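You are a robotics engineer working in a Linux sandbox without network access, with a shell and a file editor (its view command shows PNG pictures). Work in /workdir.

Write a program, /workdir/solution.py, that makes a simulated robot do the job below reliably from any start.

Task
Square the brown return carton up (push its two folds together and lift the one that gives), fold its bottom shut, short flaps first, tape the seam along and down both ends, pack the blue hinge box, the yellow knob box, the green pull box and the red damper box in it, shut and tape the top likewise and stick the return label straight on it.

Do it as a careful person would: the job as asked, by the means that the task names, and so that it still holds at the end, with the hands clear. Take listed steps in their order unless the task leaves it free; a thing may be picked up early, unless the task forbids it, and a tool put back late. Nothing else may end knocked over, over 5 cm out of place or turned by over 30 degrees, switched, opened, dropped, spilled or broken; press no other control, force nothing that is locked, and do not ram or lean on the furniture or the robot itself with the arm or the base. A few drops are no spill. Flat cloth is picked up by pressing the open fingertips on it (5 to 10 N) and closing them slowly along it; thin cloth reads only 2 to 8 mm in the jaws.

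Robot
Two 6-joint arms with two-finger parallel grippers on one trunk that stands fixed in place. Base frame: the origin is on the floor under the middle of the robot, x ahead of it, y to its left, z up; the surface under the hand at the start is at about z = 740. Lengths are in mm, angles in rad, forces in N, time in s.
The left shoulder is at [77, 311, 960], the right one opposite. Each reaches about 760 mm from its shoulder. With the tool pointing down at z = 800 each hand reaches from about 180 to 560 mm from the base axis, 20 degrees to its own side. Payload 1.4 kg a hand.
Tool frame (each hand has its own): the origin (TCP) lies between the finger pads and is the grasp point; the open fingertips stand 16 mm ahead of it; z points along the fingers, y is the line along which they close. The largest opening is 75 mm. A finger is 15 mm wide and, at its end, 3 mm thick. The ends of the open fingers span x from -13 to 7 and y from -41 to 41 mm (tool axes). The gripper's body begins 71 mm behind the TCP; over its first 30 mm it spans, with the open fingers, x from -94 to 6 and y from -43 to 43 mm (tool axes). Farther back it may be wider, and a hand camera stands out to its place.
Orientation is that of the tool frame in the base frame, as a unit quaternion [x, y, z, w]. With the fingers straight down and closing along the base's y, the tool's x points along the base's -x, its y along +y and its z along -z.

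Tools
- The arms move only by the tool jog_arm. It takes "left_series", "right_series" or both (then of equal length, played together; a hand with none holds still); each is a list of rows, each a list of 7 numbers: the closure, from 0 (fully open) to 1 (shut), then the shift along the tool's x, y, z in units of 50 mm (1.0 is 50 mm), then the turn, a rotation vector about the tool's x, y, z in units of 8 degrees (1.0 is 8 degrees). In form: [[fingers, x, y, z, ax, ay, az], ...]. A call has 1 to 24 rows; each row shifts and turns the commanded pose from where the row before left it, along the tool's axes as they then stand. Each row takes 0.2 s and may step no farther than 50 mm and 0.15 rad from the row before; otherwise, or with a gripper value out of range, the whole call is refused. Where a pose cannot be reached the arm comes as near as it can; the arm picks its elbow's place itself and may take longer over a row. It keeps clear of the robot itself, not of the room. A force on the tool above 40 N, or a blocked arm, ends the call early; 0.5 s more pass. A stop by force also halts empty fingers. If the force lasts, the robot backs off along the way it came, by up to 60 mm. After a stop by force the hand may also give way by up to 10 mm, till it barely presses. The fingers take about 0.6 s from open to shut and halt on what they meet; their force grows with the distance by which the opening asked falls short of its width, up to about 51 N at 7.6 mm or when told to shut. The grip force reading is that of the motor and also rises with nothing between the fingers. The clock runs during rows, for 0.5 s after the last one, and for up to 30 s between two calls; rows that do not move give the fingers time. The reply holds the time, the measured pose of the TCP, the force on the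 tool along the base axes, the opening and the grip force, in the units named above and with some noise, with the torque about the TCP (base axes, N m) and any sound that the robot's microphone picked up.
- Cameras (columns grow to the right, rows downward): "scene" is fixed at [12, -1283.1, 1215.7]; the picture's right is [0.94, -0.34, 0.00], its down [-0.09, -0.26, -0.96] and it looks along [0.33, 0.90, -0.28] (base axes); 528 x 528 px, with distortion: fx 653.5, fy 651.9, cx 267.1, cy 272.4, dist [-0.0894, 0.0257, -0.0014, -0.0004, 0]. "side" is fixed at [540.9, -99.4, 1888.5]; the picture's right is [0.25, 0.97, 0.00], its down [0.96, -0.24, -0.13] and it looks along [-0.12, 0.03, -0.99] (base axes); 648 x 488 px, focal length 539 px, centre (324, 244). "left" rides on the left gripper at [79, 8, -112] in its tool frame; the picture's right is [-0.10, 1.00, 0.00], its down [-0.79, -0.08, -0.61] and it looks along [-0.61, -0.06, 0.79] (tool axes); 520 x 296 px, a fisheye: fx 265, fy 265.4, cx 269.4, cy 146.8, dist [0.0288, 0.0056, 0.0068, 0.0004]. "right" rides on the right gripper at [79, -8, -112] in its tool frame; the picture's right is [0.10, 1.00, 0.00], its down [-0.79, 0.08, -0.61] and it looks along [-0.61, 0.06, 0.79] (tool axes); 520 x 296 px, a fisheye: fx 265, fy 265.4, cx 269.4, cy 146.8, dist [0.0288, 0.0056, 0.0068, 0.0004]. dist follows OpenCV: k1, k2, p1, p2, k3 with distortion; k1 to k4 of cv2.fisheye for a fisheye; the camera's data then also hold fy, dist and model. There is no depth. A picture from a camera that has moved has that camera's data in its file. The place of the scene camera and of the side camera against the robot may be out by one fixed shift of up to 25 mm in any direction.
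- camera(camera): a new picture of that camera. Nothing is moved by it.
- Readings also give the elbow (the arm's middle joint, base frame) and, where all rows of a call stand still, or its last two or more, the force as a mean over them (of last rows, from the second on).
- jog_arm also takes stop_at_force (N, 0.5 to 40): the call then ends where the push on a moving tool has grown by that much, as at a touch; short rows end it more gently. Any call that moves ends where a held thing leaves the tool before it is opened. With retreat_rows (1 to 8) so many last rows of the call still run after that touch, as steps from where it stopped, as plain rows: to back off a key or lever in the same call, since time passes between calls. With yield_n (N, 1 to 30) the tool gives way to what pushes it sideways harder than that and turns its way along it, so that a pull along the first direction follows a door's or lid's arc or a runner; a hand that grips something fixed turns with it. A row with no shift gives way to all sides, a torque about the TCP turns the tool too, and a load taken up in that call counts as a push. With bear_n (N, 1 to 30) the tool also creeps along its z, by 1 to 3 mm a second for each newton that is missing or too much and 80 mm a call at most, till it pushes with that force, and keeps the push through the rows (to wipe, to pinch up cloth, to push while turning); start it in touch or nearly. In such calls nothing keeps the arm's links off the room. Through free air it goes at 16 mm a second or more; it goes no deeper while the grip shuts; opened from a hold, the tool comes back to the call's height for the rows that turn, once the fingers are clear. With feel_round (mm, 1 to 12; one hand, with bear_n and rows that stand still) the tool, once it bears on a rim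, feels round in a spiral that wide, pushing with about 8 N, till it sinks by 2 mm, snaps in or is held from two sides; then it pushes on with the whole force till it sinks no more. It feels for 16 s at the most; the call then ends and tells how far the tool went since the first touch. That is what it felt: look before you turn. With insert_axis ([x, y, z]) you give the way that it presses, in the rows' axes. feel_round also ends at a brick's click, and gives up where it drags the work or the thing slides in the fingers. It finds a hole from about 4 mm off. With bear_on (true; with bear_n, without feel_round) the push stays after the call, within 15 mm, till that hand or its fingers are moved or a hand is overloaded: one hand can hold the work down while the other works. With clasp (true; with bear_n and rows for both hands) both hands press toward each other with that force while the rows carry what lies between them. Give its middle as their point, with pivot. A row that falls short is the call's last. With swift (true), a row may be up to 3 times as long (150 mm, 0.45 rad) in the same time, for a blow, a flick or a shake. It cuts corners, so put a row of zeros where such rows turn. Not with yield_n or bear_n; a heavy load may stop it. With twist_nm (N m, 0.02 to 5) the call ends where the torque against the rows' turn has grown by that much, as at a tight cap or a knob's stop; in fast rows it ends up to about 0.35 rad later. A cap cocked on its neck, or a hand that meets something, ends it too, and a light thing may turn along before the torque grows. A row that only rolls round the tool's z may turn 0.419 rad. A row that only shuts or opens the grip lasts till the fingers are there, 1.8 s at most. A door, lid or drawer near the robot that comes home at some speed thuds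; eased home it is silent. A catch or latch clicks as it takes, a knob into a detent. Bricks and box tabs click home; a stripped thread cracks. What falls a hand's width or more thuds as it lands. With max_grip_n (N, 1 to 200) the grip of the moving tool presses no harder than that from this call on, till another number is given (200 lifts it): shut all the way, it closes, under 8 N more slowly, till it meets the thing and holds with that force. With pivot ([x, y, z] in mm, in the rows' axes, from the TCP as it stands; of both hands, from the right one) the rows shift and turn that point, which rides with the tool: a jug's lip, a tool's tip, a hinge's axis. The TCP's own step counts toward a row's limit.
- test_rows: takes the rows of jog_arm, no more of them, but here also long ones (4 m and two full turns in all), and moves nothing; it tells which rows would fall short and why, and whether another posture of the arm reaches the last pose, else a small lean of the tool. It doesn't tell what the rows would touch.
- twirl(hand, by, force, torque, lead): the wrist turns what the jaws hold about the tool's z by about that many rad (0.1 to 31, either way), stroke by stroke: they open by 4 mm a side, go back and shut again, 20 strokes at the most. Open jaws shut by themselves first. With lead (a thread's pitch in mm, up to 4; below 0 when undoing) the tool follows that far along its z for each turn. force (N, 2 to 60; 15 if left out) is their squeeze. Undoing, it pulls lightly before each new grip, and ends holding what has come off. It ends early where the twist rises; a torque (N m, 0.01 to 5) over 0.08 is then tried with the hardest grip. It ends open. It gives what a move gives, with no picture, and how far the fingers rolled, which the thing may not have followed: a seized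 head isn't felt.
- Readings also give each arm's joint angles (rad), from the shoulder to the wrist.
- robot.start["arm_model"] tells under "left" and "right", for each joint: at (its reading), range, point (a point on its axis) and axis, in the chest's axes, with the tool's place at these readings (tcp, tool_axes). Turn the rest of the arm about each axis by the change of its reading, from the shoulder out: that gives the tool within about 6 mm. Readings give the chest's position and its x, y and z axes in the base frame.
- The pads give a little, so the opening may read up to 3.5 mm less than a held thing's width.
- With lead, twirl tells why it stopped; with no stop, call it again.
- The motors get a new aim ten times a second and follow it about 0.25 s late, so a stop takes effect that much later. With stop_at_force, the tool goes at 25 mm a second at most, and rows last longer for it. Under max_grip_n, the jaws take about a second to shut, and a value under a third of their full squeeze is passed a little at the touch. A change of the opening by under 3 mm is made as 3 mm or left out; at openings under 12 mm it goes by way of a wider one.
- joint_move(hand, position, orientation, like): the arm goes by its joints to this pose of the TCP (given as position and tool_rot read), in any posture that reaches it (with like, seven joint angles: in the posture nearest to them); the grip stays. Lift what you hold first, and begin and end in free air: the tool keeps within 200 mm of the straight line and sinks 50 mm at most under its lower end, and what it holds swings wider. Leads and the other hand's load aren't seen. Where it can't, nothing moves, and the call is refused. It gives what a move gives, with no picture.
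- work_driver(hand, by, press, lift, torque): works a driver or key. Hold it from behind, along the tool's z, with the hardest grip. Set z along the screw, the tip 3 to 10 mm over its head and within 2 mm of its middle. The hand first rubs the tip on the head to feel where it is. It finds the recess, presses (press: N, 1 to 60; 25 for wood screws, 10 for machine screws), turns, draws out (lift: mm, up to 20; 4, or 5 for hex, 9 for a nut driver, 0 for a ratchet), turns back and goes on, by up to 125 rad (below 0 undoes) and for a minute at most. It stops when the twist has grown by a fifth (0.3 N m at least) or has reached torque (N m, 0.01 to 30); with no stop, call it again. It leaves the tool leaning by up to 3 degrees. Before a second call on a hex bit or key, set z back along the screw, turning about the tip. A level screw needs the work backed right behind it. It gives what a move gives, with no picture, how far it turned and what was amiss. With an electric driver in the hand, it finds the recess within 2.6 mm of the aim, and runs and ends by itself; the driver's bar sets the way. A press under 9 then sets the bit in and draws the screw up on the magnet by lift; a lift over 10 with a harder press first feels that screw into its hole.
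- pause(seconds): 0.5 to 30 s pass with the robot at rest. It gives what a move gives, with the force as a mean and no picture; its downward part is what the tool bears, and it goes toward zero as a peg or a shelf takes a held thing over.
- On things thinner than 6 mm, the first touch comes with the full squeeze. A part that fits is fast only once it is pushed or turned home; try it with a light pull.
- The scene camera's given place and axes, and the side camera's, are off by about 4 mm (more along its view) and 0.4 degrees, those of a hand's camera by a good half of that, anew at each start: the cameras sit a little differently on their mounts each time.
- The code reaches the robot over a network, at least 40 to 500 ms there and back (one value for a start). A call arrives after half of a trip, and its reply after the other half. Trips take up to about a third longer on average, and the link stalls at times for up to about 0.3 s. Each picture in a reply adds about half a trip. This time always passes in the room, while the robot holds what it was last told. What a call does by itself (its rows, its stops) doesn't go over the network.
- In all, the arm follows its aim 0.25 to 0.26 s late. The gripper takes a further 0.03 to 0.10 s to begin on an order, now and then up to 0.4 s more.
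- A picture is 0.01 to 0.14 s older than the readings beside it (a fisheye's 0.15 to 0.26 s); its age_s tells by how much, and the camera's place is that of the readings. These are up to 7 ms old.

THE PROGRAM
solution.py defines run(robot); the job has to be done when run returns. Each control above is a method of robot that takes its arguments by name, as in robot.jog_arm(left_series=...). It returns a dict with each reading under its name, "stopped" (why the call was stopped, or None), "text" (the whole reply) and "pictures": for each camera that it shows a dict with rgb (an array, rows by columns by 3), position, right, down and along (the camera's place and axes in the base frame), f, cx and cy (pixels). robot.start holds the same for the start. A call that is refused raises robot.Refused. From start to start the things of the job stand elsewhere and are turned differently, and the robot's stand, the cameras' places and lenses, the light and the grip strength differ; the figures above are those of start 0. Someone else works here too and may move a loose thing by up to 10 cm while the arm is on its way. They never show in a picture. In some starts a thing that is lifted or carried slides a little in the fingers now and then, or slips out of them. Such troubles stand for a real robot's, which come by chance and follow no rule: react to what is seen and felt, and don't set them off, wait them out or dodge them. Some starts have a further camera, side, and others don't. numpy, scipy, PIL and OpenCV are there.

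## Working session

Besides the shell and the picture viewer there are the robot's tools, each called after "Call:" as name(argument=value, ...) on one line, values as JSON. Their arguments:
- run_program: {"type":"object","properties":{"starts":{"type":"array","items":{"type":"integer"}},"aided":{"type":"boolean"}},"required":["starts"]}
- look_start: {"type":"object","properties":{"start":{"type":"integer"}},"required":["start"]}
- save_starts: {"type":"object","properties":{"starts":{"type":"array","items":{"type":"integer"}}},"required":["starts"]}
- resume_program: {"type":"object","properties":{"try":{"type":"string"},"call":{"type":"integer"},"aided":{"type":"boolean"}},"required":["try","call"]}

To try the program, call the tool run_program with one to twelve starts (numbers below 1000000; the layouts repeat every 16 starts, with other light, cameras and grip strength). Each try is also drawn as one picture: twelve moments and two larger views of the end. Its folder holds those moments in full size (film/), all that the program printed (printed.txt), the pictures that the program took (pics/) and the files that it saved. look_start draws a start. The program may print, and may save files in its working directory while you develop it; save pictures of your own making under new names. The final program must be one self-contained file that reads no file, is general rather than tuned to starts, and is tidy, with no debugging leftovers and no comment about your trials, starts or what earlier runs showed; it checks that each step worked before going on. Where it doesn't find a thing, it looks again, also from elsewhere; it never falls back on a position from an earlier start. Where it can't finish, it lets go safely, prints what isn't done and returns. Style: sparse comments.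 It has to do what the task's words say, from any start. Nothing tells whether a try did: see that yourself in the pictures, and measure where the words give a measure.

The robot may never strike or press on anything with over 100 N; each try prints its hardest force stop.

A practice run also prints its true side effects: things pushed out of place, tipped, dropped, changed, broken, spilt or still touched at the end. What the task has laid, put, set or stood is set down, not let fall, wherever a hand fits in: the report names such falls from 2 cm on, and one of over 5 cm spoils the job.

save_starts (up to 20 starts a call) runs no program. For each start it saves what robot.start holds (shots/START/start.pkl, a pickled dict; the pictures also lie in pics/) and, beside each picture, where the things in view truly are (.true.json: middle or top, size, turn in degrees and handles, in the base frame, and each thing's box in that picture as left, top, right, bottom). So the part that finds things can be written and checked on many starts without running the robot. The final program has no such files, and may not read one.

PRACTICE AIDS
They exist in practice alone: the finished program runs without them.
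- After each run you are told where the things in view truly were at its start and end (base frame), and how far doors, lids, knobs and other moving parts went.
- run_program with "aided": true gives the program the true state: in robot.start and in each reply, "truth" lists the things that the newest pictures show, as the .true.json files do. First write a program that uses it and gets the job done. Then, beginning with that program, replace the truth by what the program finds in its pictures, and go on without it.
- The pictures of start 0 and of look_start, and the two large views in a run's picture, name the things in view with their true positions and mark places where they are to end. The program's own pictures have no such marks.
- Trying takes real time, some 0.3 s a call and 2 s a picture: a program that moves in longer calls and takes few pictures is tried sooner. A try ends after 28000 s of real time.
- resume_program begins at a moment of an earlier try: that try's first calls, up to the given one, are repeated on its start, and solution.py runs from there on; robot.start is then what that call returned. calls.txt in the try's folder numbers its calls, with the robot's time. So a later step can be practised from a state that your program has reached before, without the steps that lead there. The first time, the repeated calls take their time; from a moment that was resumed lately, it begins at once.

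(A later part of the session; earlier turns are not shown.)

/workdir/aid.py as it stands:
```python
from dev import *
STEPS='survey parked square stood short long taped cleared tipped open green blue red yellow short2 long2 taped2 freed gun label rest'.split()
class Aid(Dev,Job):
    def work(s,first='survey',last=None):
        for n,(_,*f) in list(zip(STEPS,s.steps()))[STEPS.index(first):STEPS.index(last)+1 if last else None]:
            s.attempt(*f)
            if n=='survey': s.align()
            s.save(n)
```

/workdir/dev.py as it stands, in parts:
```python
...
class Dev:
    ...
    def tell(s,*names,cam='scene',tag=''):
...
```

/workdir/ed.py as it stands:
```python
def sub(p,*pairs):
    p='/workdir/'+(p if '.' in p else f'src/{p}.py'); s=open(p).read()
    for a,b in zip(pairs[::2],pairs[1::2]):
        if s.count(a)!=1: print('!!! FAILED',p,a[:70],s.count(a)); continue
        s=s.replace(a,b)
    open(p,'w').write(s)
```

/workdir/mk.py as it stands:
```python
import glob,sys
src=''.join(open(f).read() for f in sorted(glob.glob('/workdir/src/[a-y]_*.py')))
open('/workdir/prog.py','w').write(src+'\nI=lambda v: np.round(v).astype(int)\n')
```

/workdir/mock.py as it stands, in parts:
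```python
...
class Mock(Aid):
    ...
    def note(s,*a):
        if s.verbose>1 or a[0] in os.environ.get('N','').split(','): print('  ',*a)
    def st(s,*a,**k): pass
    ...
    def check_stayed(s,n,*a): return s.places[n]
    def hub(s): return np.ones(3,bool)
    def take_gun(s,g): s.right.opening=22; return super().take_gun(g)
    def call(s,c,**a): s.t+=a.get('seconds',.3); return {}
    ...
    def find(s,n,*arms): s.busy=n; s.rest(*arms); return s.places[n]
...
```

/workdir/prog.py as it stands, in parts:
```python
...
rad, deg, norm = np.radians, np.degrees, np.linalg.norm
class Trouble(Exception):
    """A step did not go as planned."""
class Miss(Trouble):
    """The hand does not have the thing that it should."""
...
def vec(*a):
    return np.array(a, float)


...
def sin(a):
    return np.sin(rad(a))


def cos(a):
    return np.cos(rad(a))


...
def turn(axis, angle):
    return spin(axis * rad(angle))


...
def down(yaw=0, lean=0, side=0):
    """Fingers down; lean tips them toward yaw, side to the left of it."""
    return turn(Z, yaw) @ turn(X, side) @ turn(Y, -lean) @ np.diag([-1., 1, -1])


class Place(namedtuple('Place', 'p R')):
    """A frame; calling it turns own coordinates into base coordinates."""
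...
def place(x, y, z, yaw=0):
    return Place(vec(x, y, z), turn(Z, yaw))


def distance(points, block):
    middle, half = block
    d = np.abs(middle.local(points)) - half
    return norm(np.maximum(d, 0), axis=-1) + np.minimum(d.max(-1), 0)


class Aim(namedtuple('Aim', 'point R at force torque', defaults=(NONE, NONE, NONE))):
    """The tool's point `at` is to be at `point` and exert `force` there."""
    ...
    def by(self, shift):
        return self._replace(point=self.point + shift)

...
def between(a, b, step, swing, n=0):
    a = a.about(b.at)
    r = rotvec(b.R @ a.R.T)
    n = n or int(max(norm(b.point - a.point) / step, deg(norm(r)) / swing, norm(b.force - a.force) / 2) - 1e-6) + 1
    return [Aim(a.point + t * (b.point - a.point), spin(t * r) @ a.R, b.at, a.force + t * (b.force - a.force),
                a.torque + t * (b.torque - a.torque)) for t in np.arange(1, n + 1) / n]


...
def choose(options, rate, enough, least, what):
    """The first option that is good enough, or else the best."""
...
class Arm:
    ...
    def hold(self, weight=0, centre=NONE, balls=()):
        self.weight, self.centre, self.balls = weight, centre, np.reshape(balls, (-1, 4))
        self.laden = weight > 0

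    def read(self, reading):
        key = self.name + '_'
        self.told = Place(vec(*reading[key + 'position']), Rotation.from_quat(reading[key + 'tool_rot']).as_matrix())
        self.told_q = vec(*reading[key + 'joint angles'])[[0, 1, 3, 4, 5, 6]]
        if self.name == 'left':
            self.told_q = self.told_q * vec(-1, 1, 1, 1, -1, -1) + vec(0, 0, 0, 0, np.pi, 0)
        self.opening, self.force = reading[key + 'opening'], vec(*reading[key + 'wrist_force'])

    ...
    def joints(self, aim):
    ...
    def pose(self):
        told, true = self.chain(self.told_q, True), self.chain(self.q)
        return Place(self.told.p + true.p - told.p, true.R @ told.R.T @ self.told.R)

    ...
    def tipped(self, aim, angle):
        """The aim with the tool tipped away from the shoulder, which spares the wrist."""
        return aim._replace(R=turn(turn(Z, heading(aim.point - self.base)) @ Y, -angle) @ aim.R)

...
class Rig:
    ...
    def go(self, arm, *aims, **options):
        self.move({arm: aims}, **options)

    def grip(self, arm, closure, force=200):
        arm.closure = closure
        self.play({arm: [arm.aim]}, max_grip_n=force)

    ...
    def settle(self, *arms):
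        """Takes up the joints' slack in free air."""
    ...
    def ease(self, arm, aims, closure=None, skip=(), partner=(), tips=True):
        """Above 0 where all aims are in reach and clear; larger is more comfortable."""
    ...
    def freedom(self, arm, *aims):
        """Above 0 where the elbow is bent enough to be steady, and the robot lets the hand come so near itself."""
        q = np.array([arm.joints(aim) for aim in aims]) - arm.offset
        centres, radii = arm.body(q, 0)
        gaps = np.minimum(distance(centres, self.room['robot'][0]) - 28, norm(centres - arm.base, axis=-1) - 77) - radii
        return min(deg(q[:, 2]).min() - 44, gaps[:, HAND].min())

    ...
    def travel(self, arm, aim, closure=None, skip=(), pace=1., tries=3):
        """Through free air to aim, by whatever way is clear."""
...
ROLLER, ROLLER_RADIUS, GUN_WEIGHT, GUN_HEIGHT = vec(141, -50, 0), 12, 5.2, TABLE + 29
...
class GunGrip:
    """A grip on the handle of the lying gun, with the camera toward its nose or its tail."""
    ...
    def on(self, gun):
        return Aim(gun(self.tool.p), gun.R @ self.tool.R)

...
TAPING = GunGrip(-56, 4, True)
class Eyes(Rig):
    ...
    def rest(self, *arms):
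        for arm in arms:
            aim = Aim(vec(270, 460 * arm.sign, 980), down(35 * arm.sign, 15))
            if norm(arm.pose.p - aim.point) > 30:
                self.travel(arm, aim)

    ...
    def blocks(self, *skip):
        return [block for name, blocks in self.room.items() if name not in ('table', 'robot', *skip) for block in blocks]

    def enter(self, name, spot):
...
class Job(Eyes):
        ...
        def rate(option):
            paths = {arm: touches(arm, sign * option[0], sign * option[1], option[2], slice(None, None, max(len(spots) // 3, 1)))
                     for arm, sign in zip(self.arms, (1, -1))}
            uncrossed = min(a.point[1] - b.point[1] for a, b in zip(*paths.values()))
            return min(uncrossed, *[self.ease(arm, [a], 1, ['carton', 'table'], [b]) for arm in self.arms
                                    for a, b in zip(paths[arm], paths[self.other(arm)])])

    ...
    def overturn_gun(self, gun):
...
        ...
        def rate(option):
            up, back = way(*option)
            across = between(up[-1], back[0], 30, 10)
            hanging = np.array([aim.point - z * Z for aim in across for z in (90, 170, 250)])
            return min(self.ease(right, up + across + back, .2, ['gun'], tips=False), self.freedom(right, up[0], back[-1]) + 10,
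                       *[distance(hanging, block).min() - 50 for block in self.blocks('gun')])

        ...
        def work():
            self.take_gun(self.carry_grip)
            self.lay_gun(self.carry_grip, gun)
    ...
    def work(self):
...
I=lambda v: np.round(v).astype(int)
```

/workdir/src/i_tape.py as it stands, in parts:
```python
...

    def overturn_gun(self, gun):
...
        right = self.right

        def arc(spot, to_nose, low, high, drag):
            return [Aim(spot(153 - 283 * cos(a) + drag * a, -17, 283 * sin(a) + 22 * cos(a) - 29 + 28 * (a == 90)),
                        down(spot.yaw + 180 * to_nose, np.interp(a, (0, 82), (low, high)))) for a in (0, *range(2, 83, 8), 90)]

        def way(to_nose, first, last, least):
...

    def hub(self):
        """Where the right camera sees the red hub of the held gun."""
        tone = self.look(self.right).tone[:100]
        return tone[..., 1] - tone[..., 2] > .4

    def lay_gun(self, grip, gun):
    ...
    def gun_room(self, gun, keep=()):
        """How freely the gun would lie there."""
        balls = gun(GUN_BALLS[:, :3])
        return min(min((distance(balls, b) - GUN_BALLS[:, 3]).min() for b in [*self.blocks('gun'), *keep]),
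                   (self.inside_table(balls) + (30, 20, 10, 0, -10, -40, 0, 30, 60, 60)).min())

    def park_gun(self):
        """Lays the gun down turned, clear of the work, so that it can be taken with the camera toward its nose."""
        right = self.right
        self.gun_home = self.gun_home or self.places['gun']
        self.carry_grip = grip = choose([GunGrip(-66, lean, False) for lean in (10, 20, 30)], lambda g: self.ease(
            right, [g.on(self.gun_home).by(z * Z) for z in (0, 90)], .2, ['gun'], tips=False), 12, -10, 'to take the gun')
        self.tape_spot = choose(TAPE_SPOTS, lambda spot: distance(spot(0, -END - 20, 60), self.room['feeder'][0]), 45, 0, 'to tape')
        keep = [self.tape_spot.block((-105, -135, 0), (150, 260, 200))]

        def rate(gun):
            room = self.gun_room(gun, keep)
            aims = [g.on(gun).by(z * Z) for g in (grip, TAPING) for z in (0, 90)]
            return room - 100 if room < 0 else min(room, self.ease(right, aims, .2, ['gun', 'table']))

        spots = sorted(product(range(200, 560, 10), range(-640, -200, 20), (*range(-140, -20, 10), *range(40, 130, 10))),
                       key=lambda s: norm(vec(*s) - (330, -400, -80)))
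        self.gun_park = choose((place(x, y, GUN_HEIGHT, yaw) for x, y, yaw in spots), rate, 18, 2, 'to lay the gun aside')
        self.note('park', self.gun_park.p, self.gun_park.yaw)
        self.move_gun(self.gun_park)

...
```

```bash
cd /workdir; cat > t27.py <<'E'
from mock import *
old=prog.choose
def spy(options,rate,enough,least,what):
    if 'turn the gun' in what:
        way=[c.cell_contents for c in rate.__closure__ if callable(c.cell_contents) and getattr(c.cell_contents,'__name__','')=='way'][0]
        options=list(options); r=m.right; R=[]
        for o in options:
            up,back=way(*o); ac=between(up[-1],back[0],30,10); h=np.array([a.point-z*Z for a in ac for z in (90,170,250)])
            R.append(([round(v) for v in (m.ease(r,up,.2,['gun'],tips=False),m.ease(r,ac,.2,['gun']),m.ease(r,back,.2,['gun'],tips=False),m.freedom(r,up[0],back[-1])+10,min(distance(h,b).min()-50 for b in m.blocks('gun')))],o,I(deg(r.joints(up[0]))),I(deg(r.joints(up[-1])))))
        for c in (True,False): print('  ',*max([x for x in R if x[1][0]==c],key=lambda x:sum(min(v,10) for v in x[0])))
    return old(options,rate,enough,least,what)
prog.choose=spy
for lay,p,yaw in ((14,(397,-577),137),(14,(450,-420),100),(3,(430,-450),60),(5,(380,-450),-100),(8,(400,-380),180),(1,(420,-480),20)):
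    m=Mock(lay); m.work('parked','long'); m.verbose=1; m.rest(m.left)
    g=Place(vec(*p,GUN_HEIGHT),turn(Z,yaw)*(1,-1,1)); m.enter('gun',g); m.right.opening=22; m.busy='gun'; t=time.time()
    print(lay,p,yaw,'park',I(m.gun_park.p),m.gun_park.yaw,'feeder',I(m.places['feeder'].p))
    try: m.overturn_gun(g)
    except Trouble as e: print('  ',e)
E
python3 t27.py
```

```text
14 (397, -577) 137 park [ 350 -400  769] -80.0 feeder [ 699 -432  740]
   [11, 23, 52, 30, 217] (True, 30, 0, 10) [-42  63  64  24  91   1] [-41  12  75  83  91   2]
   [-166, -162, -135, 2, 217] (False, 0, 0, 10) [ -42   75   36   69   90 -179] [ -41   57   14  155   89 -178]
14 (450, -420) 100 park [ 350 -400  769] -80.0 feeder [ 699 -432  740]
   [-104, -100, 52, 20, 75] (True, 0, 0, 30) [-36  66  54  60  90  44] [  7  20  66  93 120  87]
   [-131, -135, -135, 49, 75] (False, 0, 0, 10) [ -28   52   83   46   90 -128] [ -13   35   49  118   49 -121]
   no room or reach to turn the gun over
3 (430, -450) 60 park [ 350 -360  769] -70.0 feeder [ 591 -301  740]
   [-131, -130, 30, 64, -11] (True, 0, 0, 10) [-47  43  99  39  91  73] [ -6  51  14 120  99 114]
   [11, -136, -131, 40, -11] (False, 0, 0, 10) [-34  41 104  36  91 -94] [-15  26  62  79  47 -70]
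   no room or reach to turn the gun over
5 (380, -450) -100 park [ 300 -260  769] -80.0 feeder [ 435 -399  740]
   [-133, -121, 1, 33, -14] (True, 0, 0, 10) [  2  38 109  34  90 -78] [ -40   50   14  121   82 -120]
   [-14, -160, -111, 18, -14] (False, 20, 0, 10) [ -2  37 109  38 110  98] [-30  21  69  71 132  62]
   no room or reach to turn the gun over
8 (400, -380) 180 park [ 320 -400  769] -80.0 feeder [ 501 -449  740]
   [-17, 15, 48, 33, 48] (True, 10, 0, 10) [-12  59  67  45  88 -11] [-24  -6  93  83  86 -23]
   [-154, -166, -125, 36, 48] (False, 0, 0, 10) [-13  49  86  45  90 167] [-18  22  72 130 103 167]
   no room or reach to turn the gun over
1 (420, -480) 20 park [ 360 -400  769] -80.0 feeder [ 597 -381  740]
   [-135, -136, 41, 34, -34] (True, 0, 0, 10) [-47  27 127  27  91 113] [-15  56  14 120  96 146]
   [54, -139, -139, 70, -34] (False, 0, 0, 10) [-34  34 115  32  91 -54] [-20  29  60  55  63 -31]
   no room or reach to turn the gun over
```

```bash
cd /workdir; cat > t27.py <<'E'
import re
from ed import sub
s=open('src/i_tape.py').read()
a=s.index("    def overturn_gun"); b=s.index("    def hub(self)")
s=s[:a]+'''    def gun_ease(self, grip, *guns):
        return self.ease(self.right, [grip.on(gun).by(z * Z) for gun in guns for z in (0, 90)], .2, ['gun'], tips=False)

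    def seize_gun(self, aim, force=200):
        right = self.right
        self.go(right, aim, step=15)
        self.settle(right)
        self.grip(right, 1, force)
        self.st('gun', right)
        if abs(right.opening - 22) > 5:
            raise Miss('the gun was missed')
        del self.room['gun']

    def overturn_gun(self, gun):
        """Lets the upturned gun swing loosely from its tail and lays it down on its other side."""
        right, angles = self.right, (0, *range(2, 83, 8), 90)

        def arc(spot, to_nose, low, high, drag):
            return [right.tipped(Aim(spot(153 - 283 * cos(a) + drag * a, -17, 283 * sin(a) + 22 * cos(a) - 29 + 28 * (a == 90)),
                                     down(spot.yaw + 180 * to_nose, np.interp(a, (0, 82), (low, high)))), a / 8) for a in angles]

        def ease(aims):
            return min(self.ease(right, aims, .2, ['gun'], tips=False), self.freedom(right, aims[0]) + 10)

        options = [(to_nose, low, high + 25 * (not to_nose), drag)
                   for to_nose, low, high, drag in product((True, False), range(0, 51, 10), (0, 10, 20), (-.3, -1.5))]
        to_nose, _, high, _ = option = choose(options, lambda option: ease(arc(gun, *option)), 10, -5, 'to lift the gun')
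        up, lean = arc(gun, *option), high + (25 if to_nose else -25)
        spots = [place(x, y, GUN_HEIGHT, yaw) for x, y, yaw in product(range(320, 640, 40), range(-520, -200, 40), range(0, 360, 20))]
        spots = [spot for spot in sorted(spots, key=lambda spot: norm(spot.p - self.gun_park.p)) if self.gun_room(spot) > 20]
        spot, low = choose(product(spots, (0, 20)), lambda option: ease(arc(option[0], not to_nose, option[1], lean, .3)),
                           15, -5, 'to turn the gun over')
        back = arc(spot, not to_nose, low, lean, .3)[::-1]
        self.note('overturn', option, I(spot.p), spot.yaw, low)

        def lay():
            self.travel(right, back[0], pace=.4)
            self.st('across', right); self.tell('red tape gun')
            self.grip(right, 1, 15)
            right.hold(GUN_WEIGHT - .5)
            self.go(right, *back[1:], step=10)
            self.st('back', right); self.tell('red tape gun')
            right.hold()
            self.grip(right, .2)
            self.go(right, back[-1].by(80 * Z), step=25)
            self.enter('gun', spot)

        self.travel(right, up[0].by(80 * Z), .2)
        self.seize_gun(up[0], 15)
        right.hold(GUN_WEIGHT - .5)
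        self.put_back = lay
        self.go(right, *up[1:], step=12)
        self.grip(right, 1)
        self.st('up', right); self.tell('red tape gun')
        below = -right.pose.R[2]
        right.hold(GUN_WEIGHT, 125 * below, [(*way * below, 55) for way in (100, 170, 235)])
        lay()

    def lift_gun(self, grip, gun):
        right, aim = self.right, grip.on(gun)
        self.travel(right, aim.by(80 * Z), .2)
        self.check_stayed('gun', right)
        self.seize_gun(aim)
        hub = self.hub()
        right.hold(*grip.load)
        self.put_back = partial(self.lay_gun, grip, gun)
        self.go(right, aim.by(90 * Z), step=12)
        return hub

    def take_gun(self, grip):
        """Lifts the gun; one that has come to lie awkwardly is first laid as it should."""
        for _ in range(3):
            gun = self.find('gun', self.right)
            if np.linalg.det(gun.R) < 0:
                self.overturn_gun(gun)
            elif self.gun_ease(grip, gun) > -12:
                return self.lift_gun(grip, gun)
            else:
                other = choose([GunGrip(-66, lean, to_nose) for lean in range(0, 51, 10) for to_nose in (False, True)],
                               lambda other: self.gun_ease(other, gun, self.gun_park), 12, -12, 'to take the gun')
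                self.lift_gun(other, gun)
                self.lay_gun(other, self.gun_park)
        raise Trouble('the gun does not come to lie as it should')

'''+s[b:]
open('src/i_tape.py','w').write(s)
sub('i_tape',"""choose([GunGrip(-66, lean, False) for lean in (10, 20, 30)], lambda g: self.ease(
            right, [g.on(self.gun_home).by(z * Z) for z in (0, 90)], .2, ['gun'], tips=False), 12, -10, 'to take the gun')""",
"""choose([GunGrip(-66, lean, False) for lean in (10, 20, 30)],
                                        lambda g: self.gun_ease(g, self.gun_home), 12, -10, 'to take the gun')""")
sub('mock.py',"def take_gun(s,g): s.right.opening=22; return super().take_gun(g)","def seize_gun(s,*g): s.right.opening=22; return super().seize_gun(*g)")
E
python3 t27.py; python3 mk.py; cat > t27.py <<'E'
from mock import *
import copy
rng=np.random.default_rng(1)
for lay in (14,3,5,8,1,10):
    m0=Mock(lay); m0.verbose=0; m0.work('parked','long'); m0.rest(m0.left); print(lay,'park',I(m0.gun_park.p),m0.gun_park.yaw,'feeder',I(m0.places['feeder'].p))
    k=0
    while k<7:
        p=rng.uniform((330,-580,0),(560,-300,360)); side=1 if k%3==2 else -1
        g=Place(vec(*p[:2],GUN_HEIGHT),turn(Z,p[2])*(1,side,1))
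        if m0.gun_room(g)<0: continue
        k+=1; m=copy.deepcopy(m0); m.verbose=1; m.enter('gun',g); t=time.time(); r='ok'
        try: m.take_gun(TAPING)
        except Trouble as e: r=e
        print(' ',I(p),side,r,round(time.time()-t,1))
E
python3 t27.py
```

```text
14 park [ 350 -400  769] -80.0 feeder [ 699 -432  740]
   lay:1619 travel right ends in carton -34 ball 36
  [ 548 -493  152] -1 ok 0.6
   lay:1619 travel right starts in carton -11 ball 34
   lay:1619 travel right ends in carton -20 ball 34
  [ 406 -359  109] -1 ok 0.5
  [ 434 -542  145] 1 ok 0.2
   lay:1619 travel right ends in carton -98 ball 35
  [ 394 -444  353] -1 ok 0.6
   lay:1619 travel right ends in carton -119 ball 36
  [ 344 -400  307] -1 ok 0.5
  [ 447 -437  271] 1 ok 0.1
   lay:1619 travel right ends in carton -72 ball 35
  [ 364 -351  246] -1 ok 0.5
3 park [ 350 -360  769] -70.0 feeder [ 591 -301  740]
   lay:1619 travel right ends in robot -22 ball 36
   lay:1619 r/robot -26 36
   lay:1621 r/robot -26 36
  [ 380 -401  290] -1 ok 0.5
  [ 427 -394  164] -1 ok 0.4
  [ 505 -413  330] 1 ok 0.2
   lay:1619 travel right starts in carton -14 ball 34
  [ 446 -360  106] -1 ok 0.4
  [ 474 -386  188] -1 no room or reach to lift the gun 0.1
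  [ 413 -400  137] 1 ok 0.0
   lay:1619 travel right starts in carton -24 ball 34
  [ 396 -361   90] -1 ok 0.4
5 park [ 300 -260  769] -80.0 feeder [ 435 -399  740]
  [ 347 -310  194] -1 no room or reach to turn the gun over 0.4
  [ 552 -369  122] -1 no room or reach to turn the gun over 0.3
   seize_gun:1588 r/feeder -4 18
  [ 541 -340   80] 1 ok 0.0
  [ 534 -326  325] -1 no room or reach to lift the gun 0.1
  [ 556 -375  299] -1 no room or reach to lift the gun 0.1
  [ 536 -504  355] 1 ok 1.0
  [ 528 -322  337] -1 no room or reach to turn the gun over 0.4
8 park [ 320 -400  769] -80.0 feeder [ 501 -449  740]
  [ 416 -547  189] -1 no room or reach to lift the gun 0.1
   lay:1619 travel right ends in carton -41 ball 36
  [ 361 -445  129] -1 ok 0.5
  [ 346 -406  271] 1 ok 0.1
   lay:1619 travel right ends in carton -127 ball 36
  [ 483 -321   16] -1 ok 0.6
   lay:1619 travel right ends in carton -125 ball 36
  [ 434 -321   26] -1 ok 0.6
  [ 332 -458  102] 1 ok 0.0
   lay:1619 travel right ends in carton -96 ball 36
  [ 360 -392  236] -1 ok 0.7
1 park [ 360 -400  769] -80.0 feeder [ 597 -381  740]
   lay:1619 travel right ends in carton -18 ball 35
  [ 376 -399   96] -1 ok 0.6
   lay:1619 travel right ends in carton -19 ball 35
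  [ 438 -387  122] -1 ok 0.5
  [ 399 -449  226] 1 ok 0.0
   overturn_gun:1630 travel right ends in carton -4 ball 9
  [ 359 -307  296] -1 ok 1.1
   lay:1619 travel right ends in carton -73 ball 35
  [ 421 -369  231] -1 ok 0.7
  [ 459 -390  115] 1 no room or reach to take the gun 0.0
   lay:1619 travel right starts in carton -18 ball 34
   lay:1619 travel right ends in carton -18 ball 34
  [ 419 -333  120] -1 ok 0.5
10 park [ 290 -420  769] -80.0 feeder [ 476 -486  740]
   lay:1619 travel right ends in carton -126 ball 36
  [ 558 -332  360] -1 ok 0.5
  [ 382 -304  326] -1 no room or reach to lift the gun 0.2
  [ 421 -328    6] 1 ok 0.2
   lay:1619 travel right ends in card -24 ball 36
   lay:1619 r/card -24 36
   lay:1621 r/card -24 36
  [ 400 -369   58] -1 ok 0.5
   lay:1619 travel right ends in carton -122 ball 36
  [ 386 -331   28] -1 ok 0.7
  [ 403 -305  139] 1 ok 0.0
  [ 512 -312  333] -1 no room or reach to lift the gun 0.1
```

```bash
cd /workdir; cp t27.py t28.py; cat > t27.py <<'E'
from ed import sub
sub('i_tape',"""        spots = [spot for spot in sorted(spots, key=lambda spot: norm(spot.p - self.gun_park.p)) if self.gun_room(spot) > 20]
""","""        spots = [spot for spot in sorted(spots, key=lambda spot: norm(spot.p - self.gun_park.p)) if self.gun_room(spot) > 15
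                 and all(distance(spot(240, -17, 50), block) > 60 for block in self.blocks('gun') + self.room['robot'])]
""","high + 25 * (not to_nose)","high + 20 * (not to_nose)","(25 if to_nose else -25)","(20 if to_nose else -20)",
"range(0, 51, 10), (0, 10, 20), (-.3, -1.5))]","range(-10, 51, 10), (0, 10, 20), (-.3, -1.5))]",
"product(range(320, 640, 40), range(-520, -200, 40), range(0, 360, 20))","product(range(310, 640, 30), range(-550, -200, 30), range(0, 360, 15))")
E
python3 t27.py; python3 mk.py; python3 t28.py | grep -v "^  \[.* ok"
```

```text
14 park [ 350 -400  769] -80.0 feeder [ 699 -432  740]
   lay:1620 travel right starts in carton -11 ball 34
   lay:1620 travel right ends in carton -11 ball 34
   lay:1620 travel right ends in carton -1 ball 34
3 park [ 350 -360  769] -70.0 feeder [ 591 -301  740]
   lay:1620 travel right starts in carton -14 ball 34
  [ 474 -386  188] -1 no room or reach to lift the gun 0.1
   lay:1620 travel right starts in carton -24 ball 34
5 park [ 300 -260  769] -80.0 feeder [ 435 -399  740]
  [ 347 -310  194] -1 no room or reach to turn the gun over 0.7
  [ 552 -369  122] -1 no room or reach to turn the gun over 0.8
   seize_gun:1588 r/feeder -4 18
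  [ 534 -326  325] -1 no room or reach to lift the gun 0.2
  [ 556 -375  299] -1 no room or reach to lift the gun 0.1
  [ 528 -322  337] -1 no room or reach to turn the gun over 0.9
8 park [ 320 -400  769] -80.0 feeder [ 501 -449  740]
  [ 416 -547  189] -1 no room or reach to lift the gun 0.1
1 park [ 360 -400  769] -80.0 feeder [ 597 -381  740]
   overturn_gun:1631 travel right ends in carton -4 ball 9
  [ 459 -390  115] 1 no room or reach to take the gun 0.0
   lay:1620 travel right starts in carton -18 ball 34
10 park [ 290 -420  769] -80.0 feeder [ 476 -486  740]
```

```bash
cd /workdir && ls && wc -l src/*.py && cat mk_final.py
```

```text
__pycache__
aid.py
cal.py
cal2.py
cal3.py
cal4.py
crop.py
dev.py
dry.py
ed.py
exp_flip2.py
exp_long.py
exp_over.py
exp_square.py
exp_stand.py
exp_tape1.py
exp_tape2.py
final.py
flaplib.py
fliplib.py
fr.py
gunlib.py
la
lay.py
lb
lg
lib.py
lib0.py
ll
mk.py
mk_final.py
mm
mock.py
ov.py
pics
prog.py
runs
sheet.py
shots
sol_aid.py
solution.py
src
src_087
src_103
src_104
src_107
start0
sv.py
t.py
t10.py
t11.py
t12.py
t13.py
t14.py
t15.py
t16.py
t17.py
t18.py
t19.py
t2.py
t20.py
t21.py
t22.py
t23.py
t24.py
t25.py
t26.py
t27.py
t28.py
t3.py
t4.py
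t5.py
t6.py
t7.py
t8.py
t9.py
tr.py
v
   176 src/a_geom.py
   171 src/b_arm.py
   193 src/c_rig.py
   264 src/d_sight.py
   107 src/e_things.py
   297 src/g_eyes.py
   372 src/h_job.py
   250 src/i_tape.py
   174 src/j_pack.py
   111 src/k_label.py
    86 src/m_work.py
  2201 total
import glob,re,sys,ast
src=''.join(open(f).read() for f in sorted(glob.glob('/workdir/src/[a-y]_*.py')))
dev=re.compile(r"\s*self\.(note|st|tell|dump|report|report_shell|report_label|qualities\.append)\(")
out=[l for l in src.split('\n') if not dev.match(l)]
src='\n'.join(out).replace('self.table, self.places, self.qualities = place(x, y, 0, yaw), {}, []','self.table, self.places = place(x, y, 0, yaw), {}')
src=src.replace("except Miss as miss:","except Miss:")
ast.parse(src); assert not re.search(r'\bI\(|scene',src)
open('/workdir/final.py','w').write(src)
```

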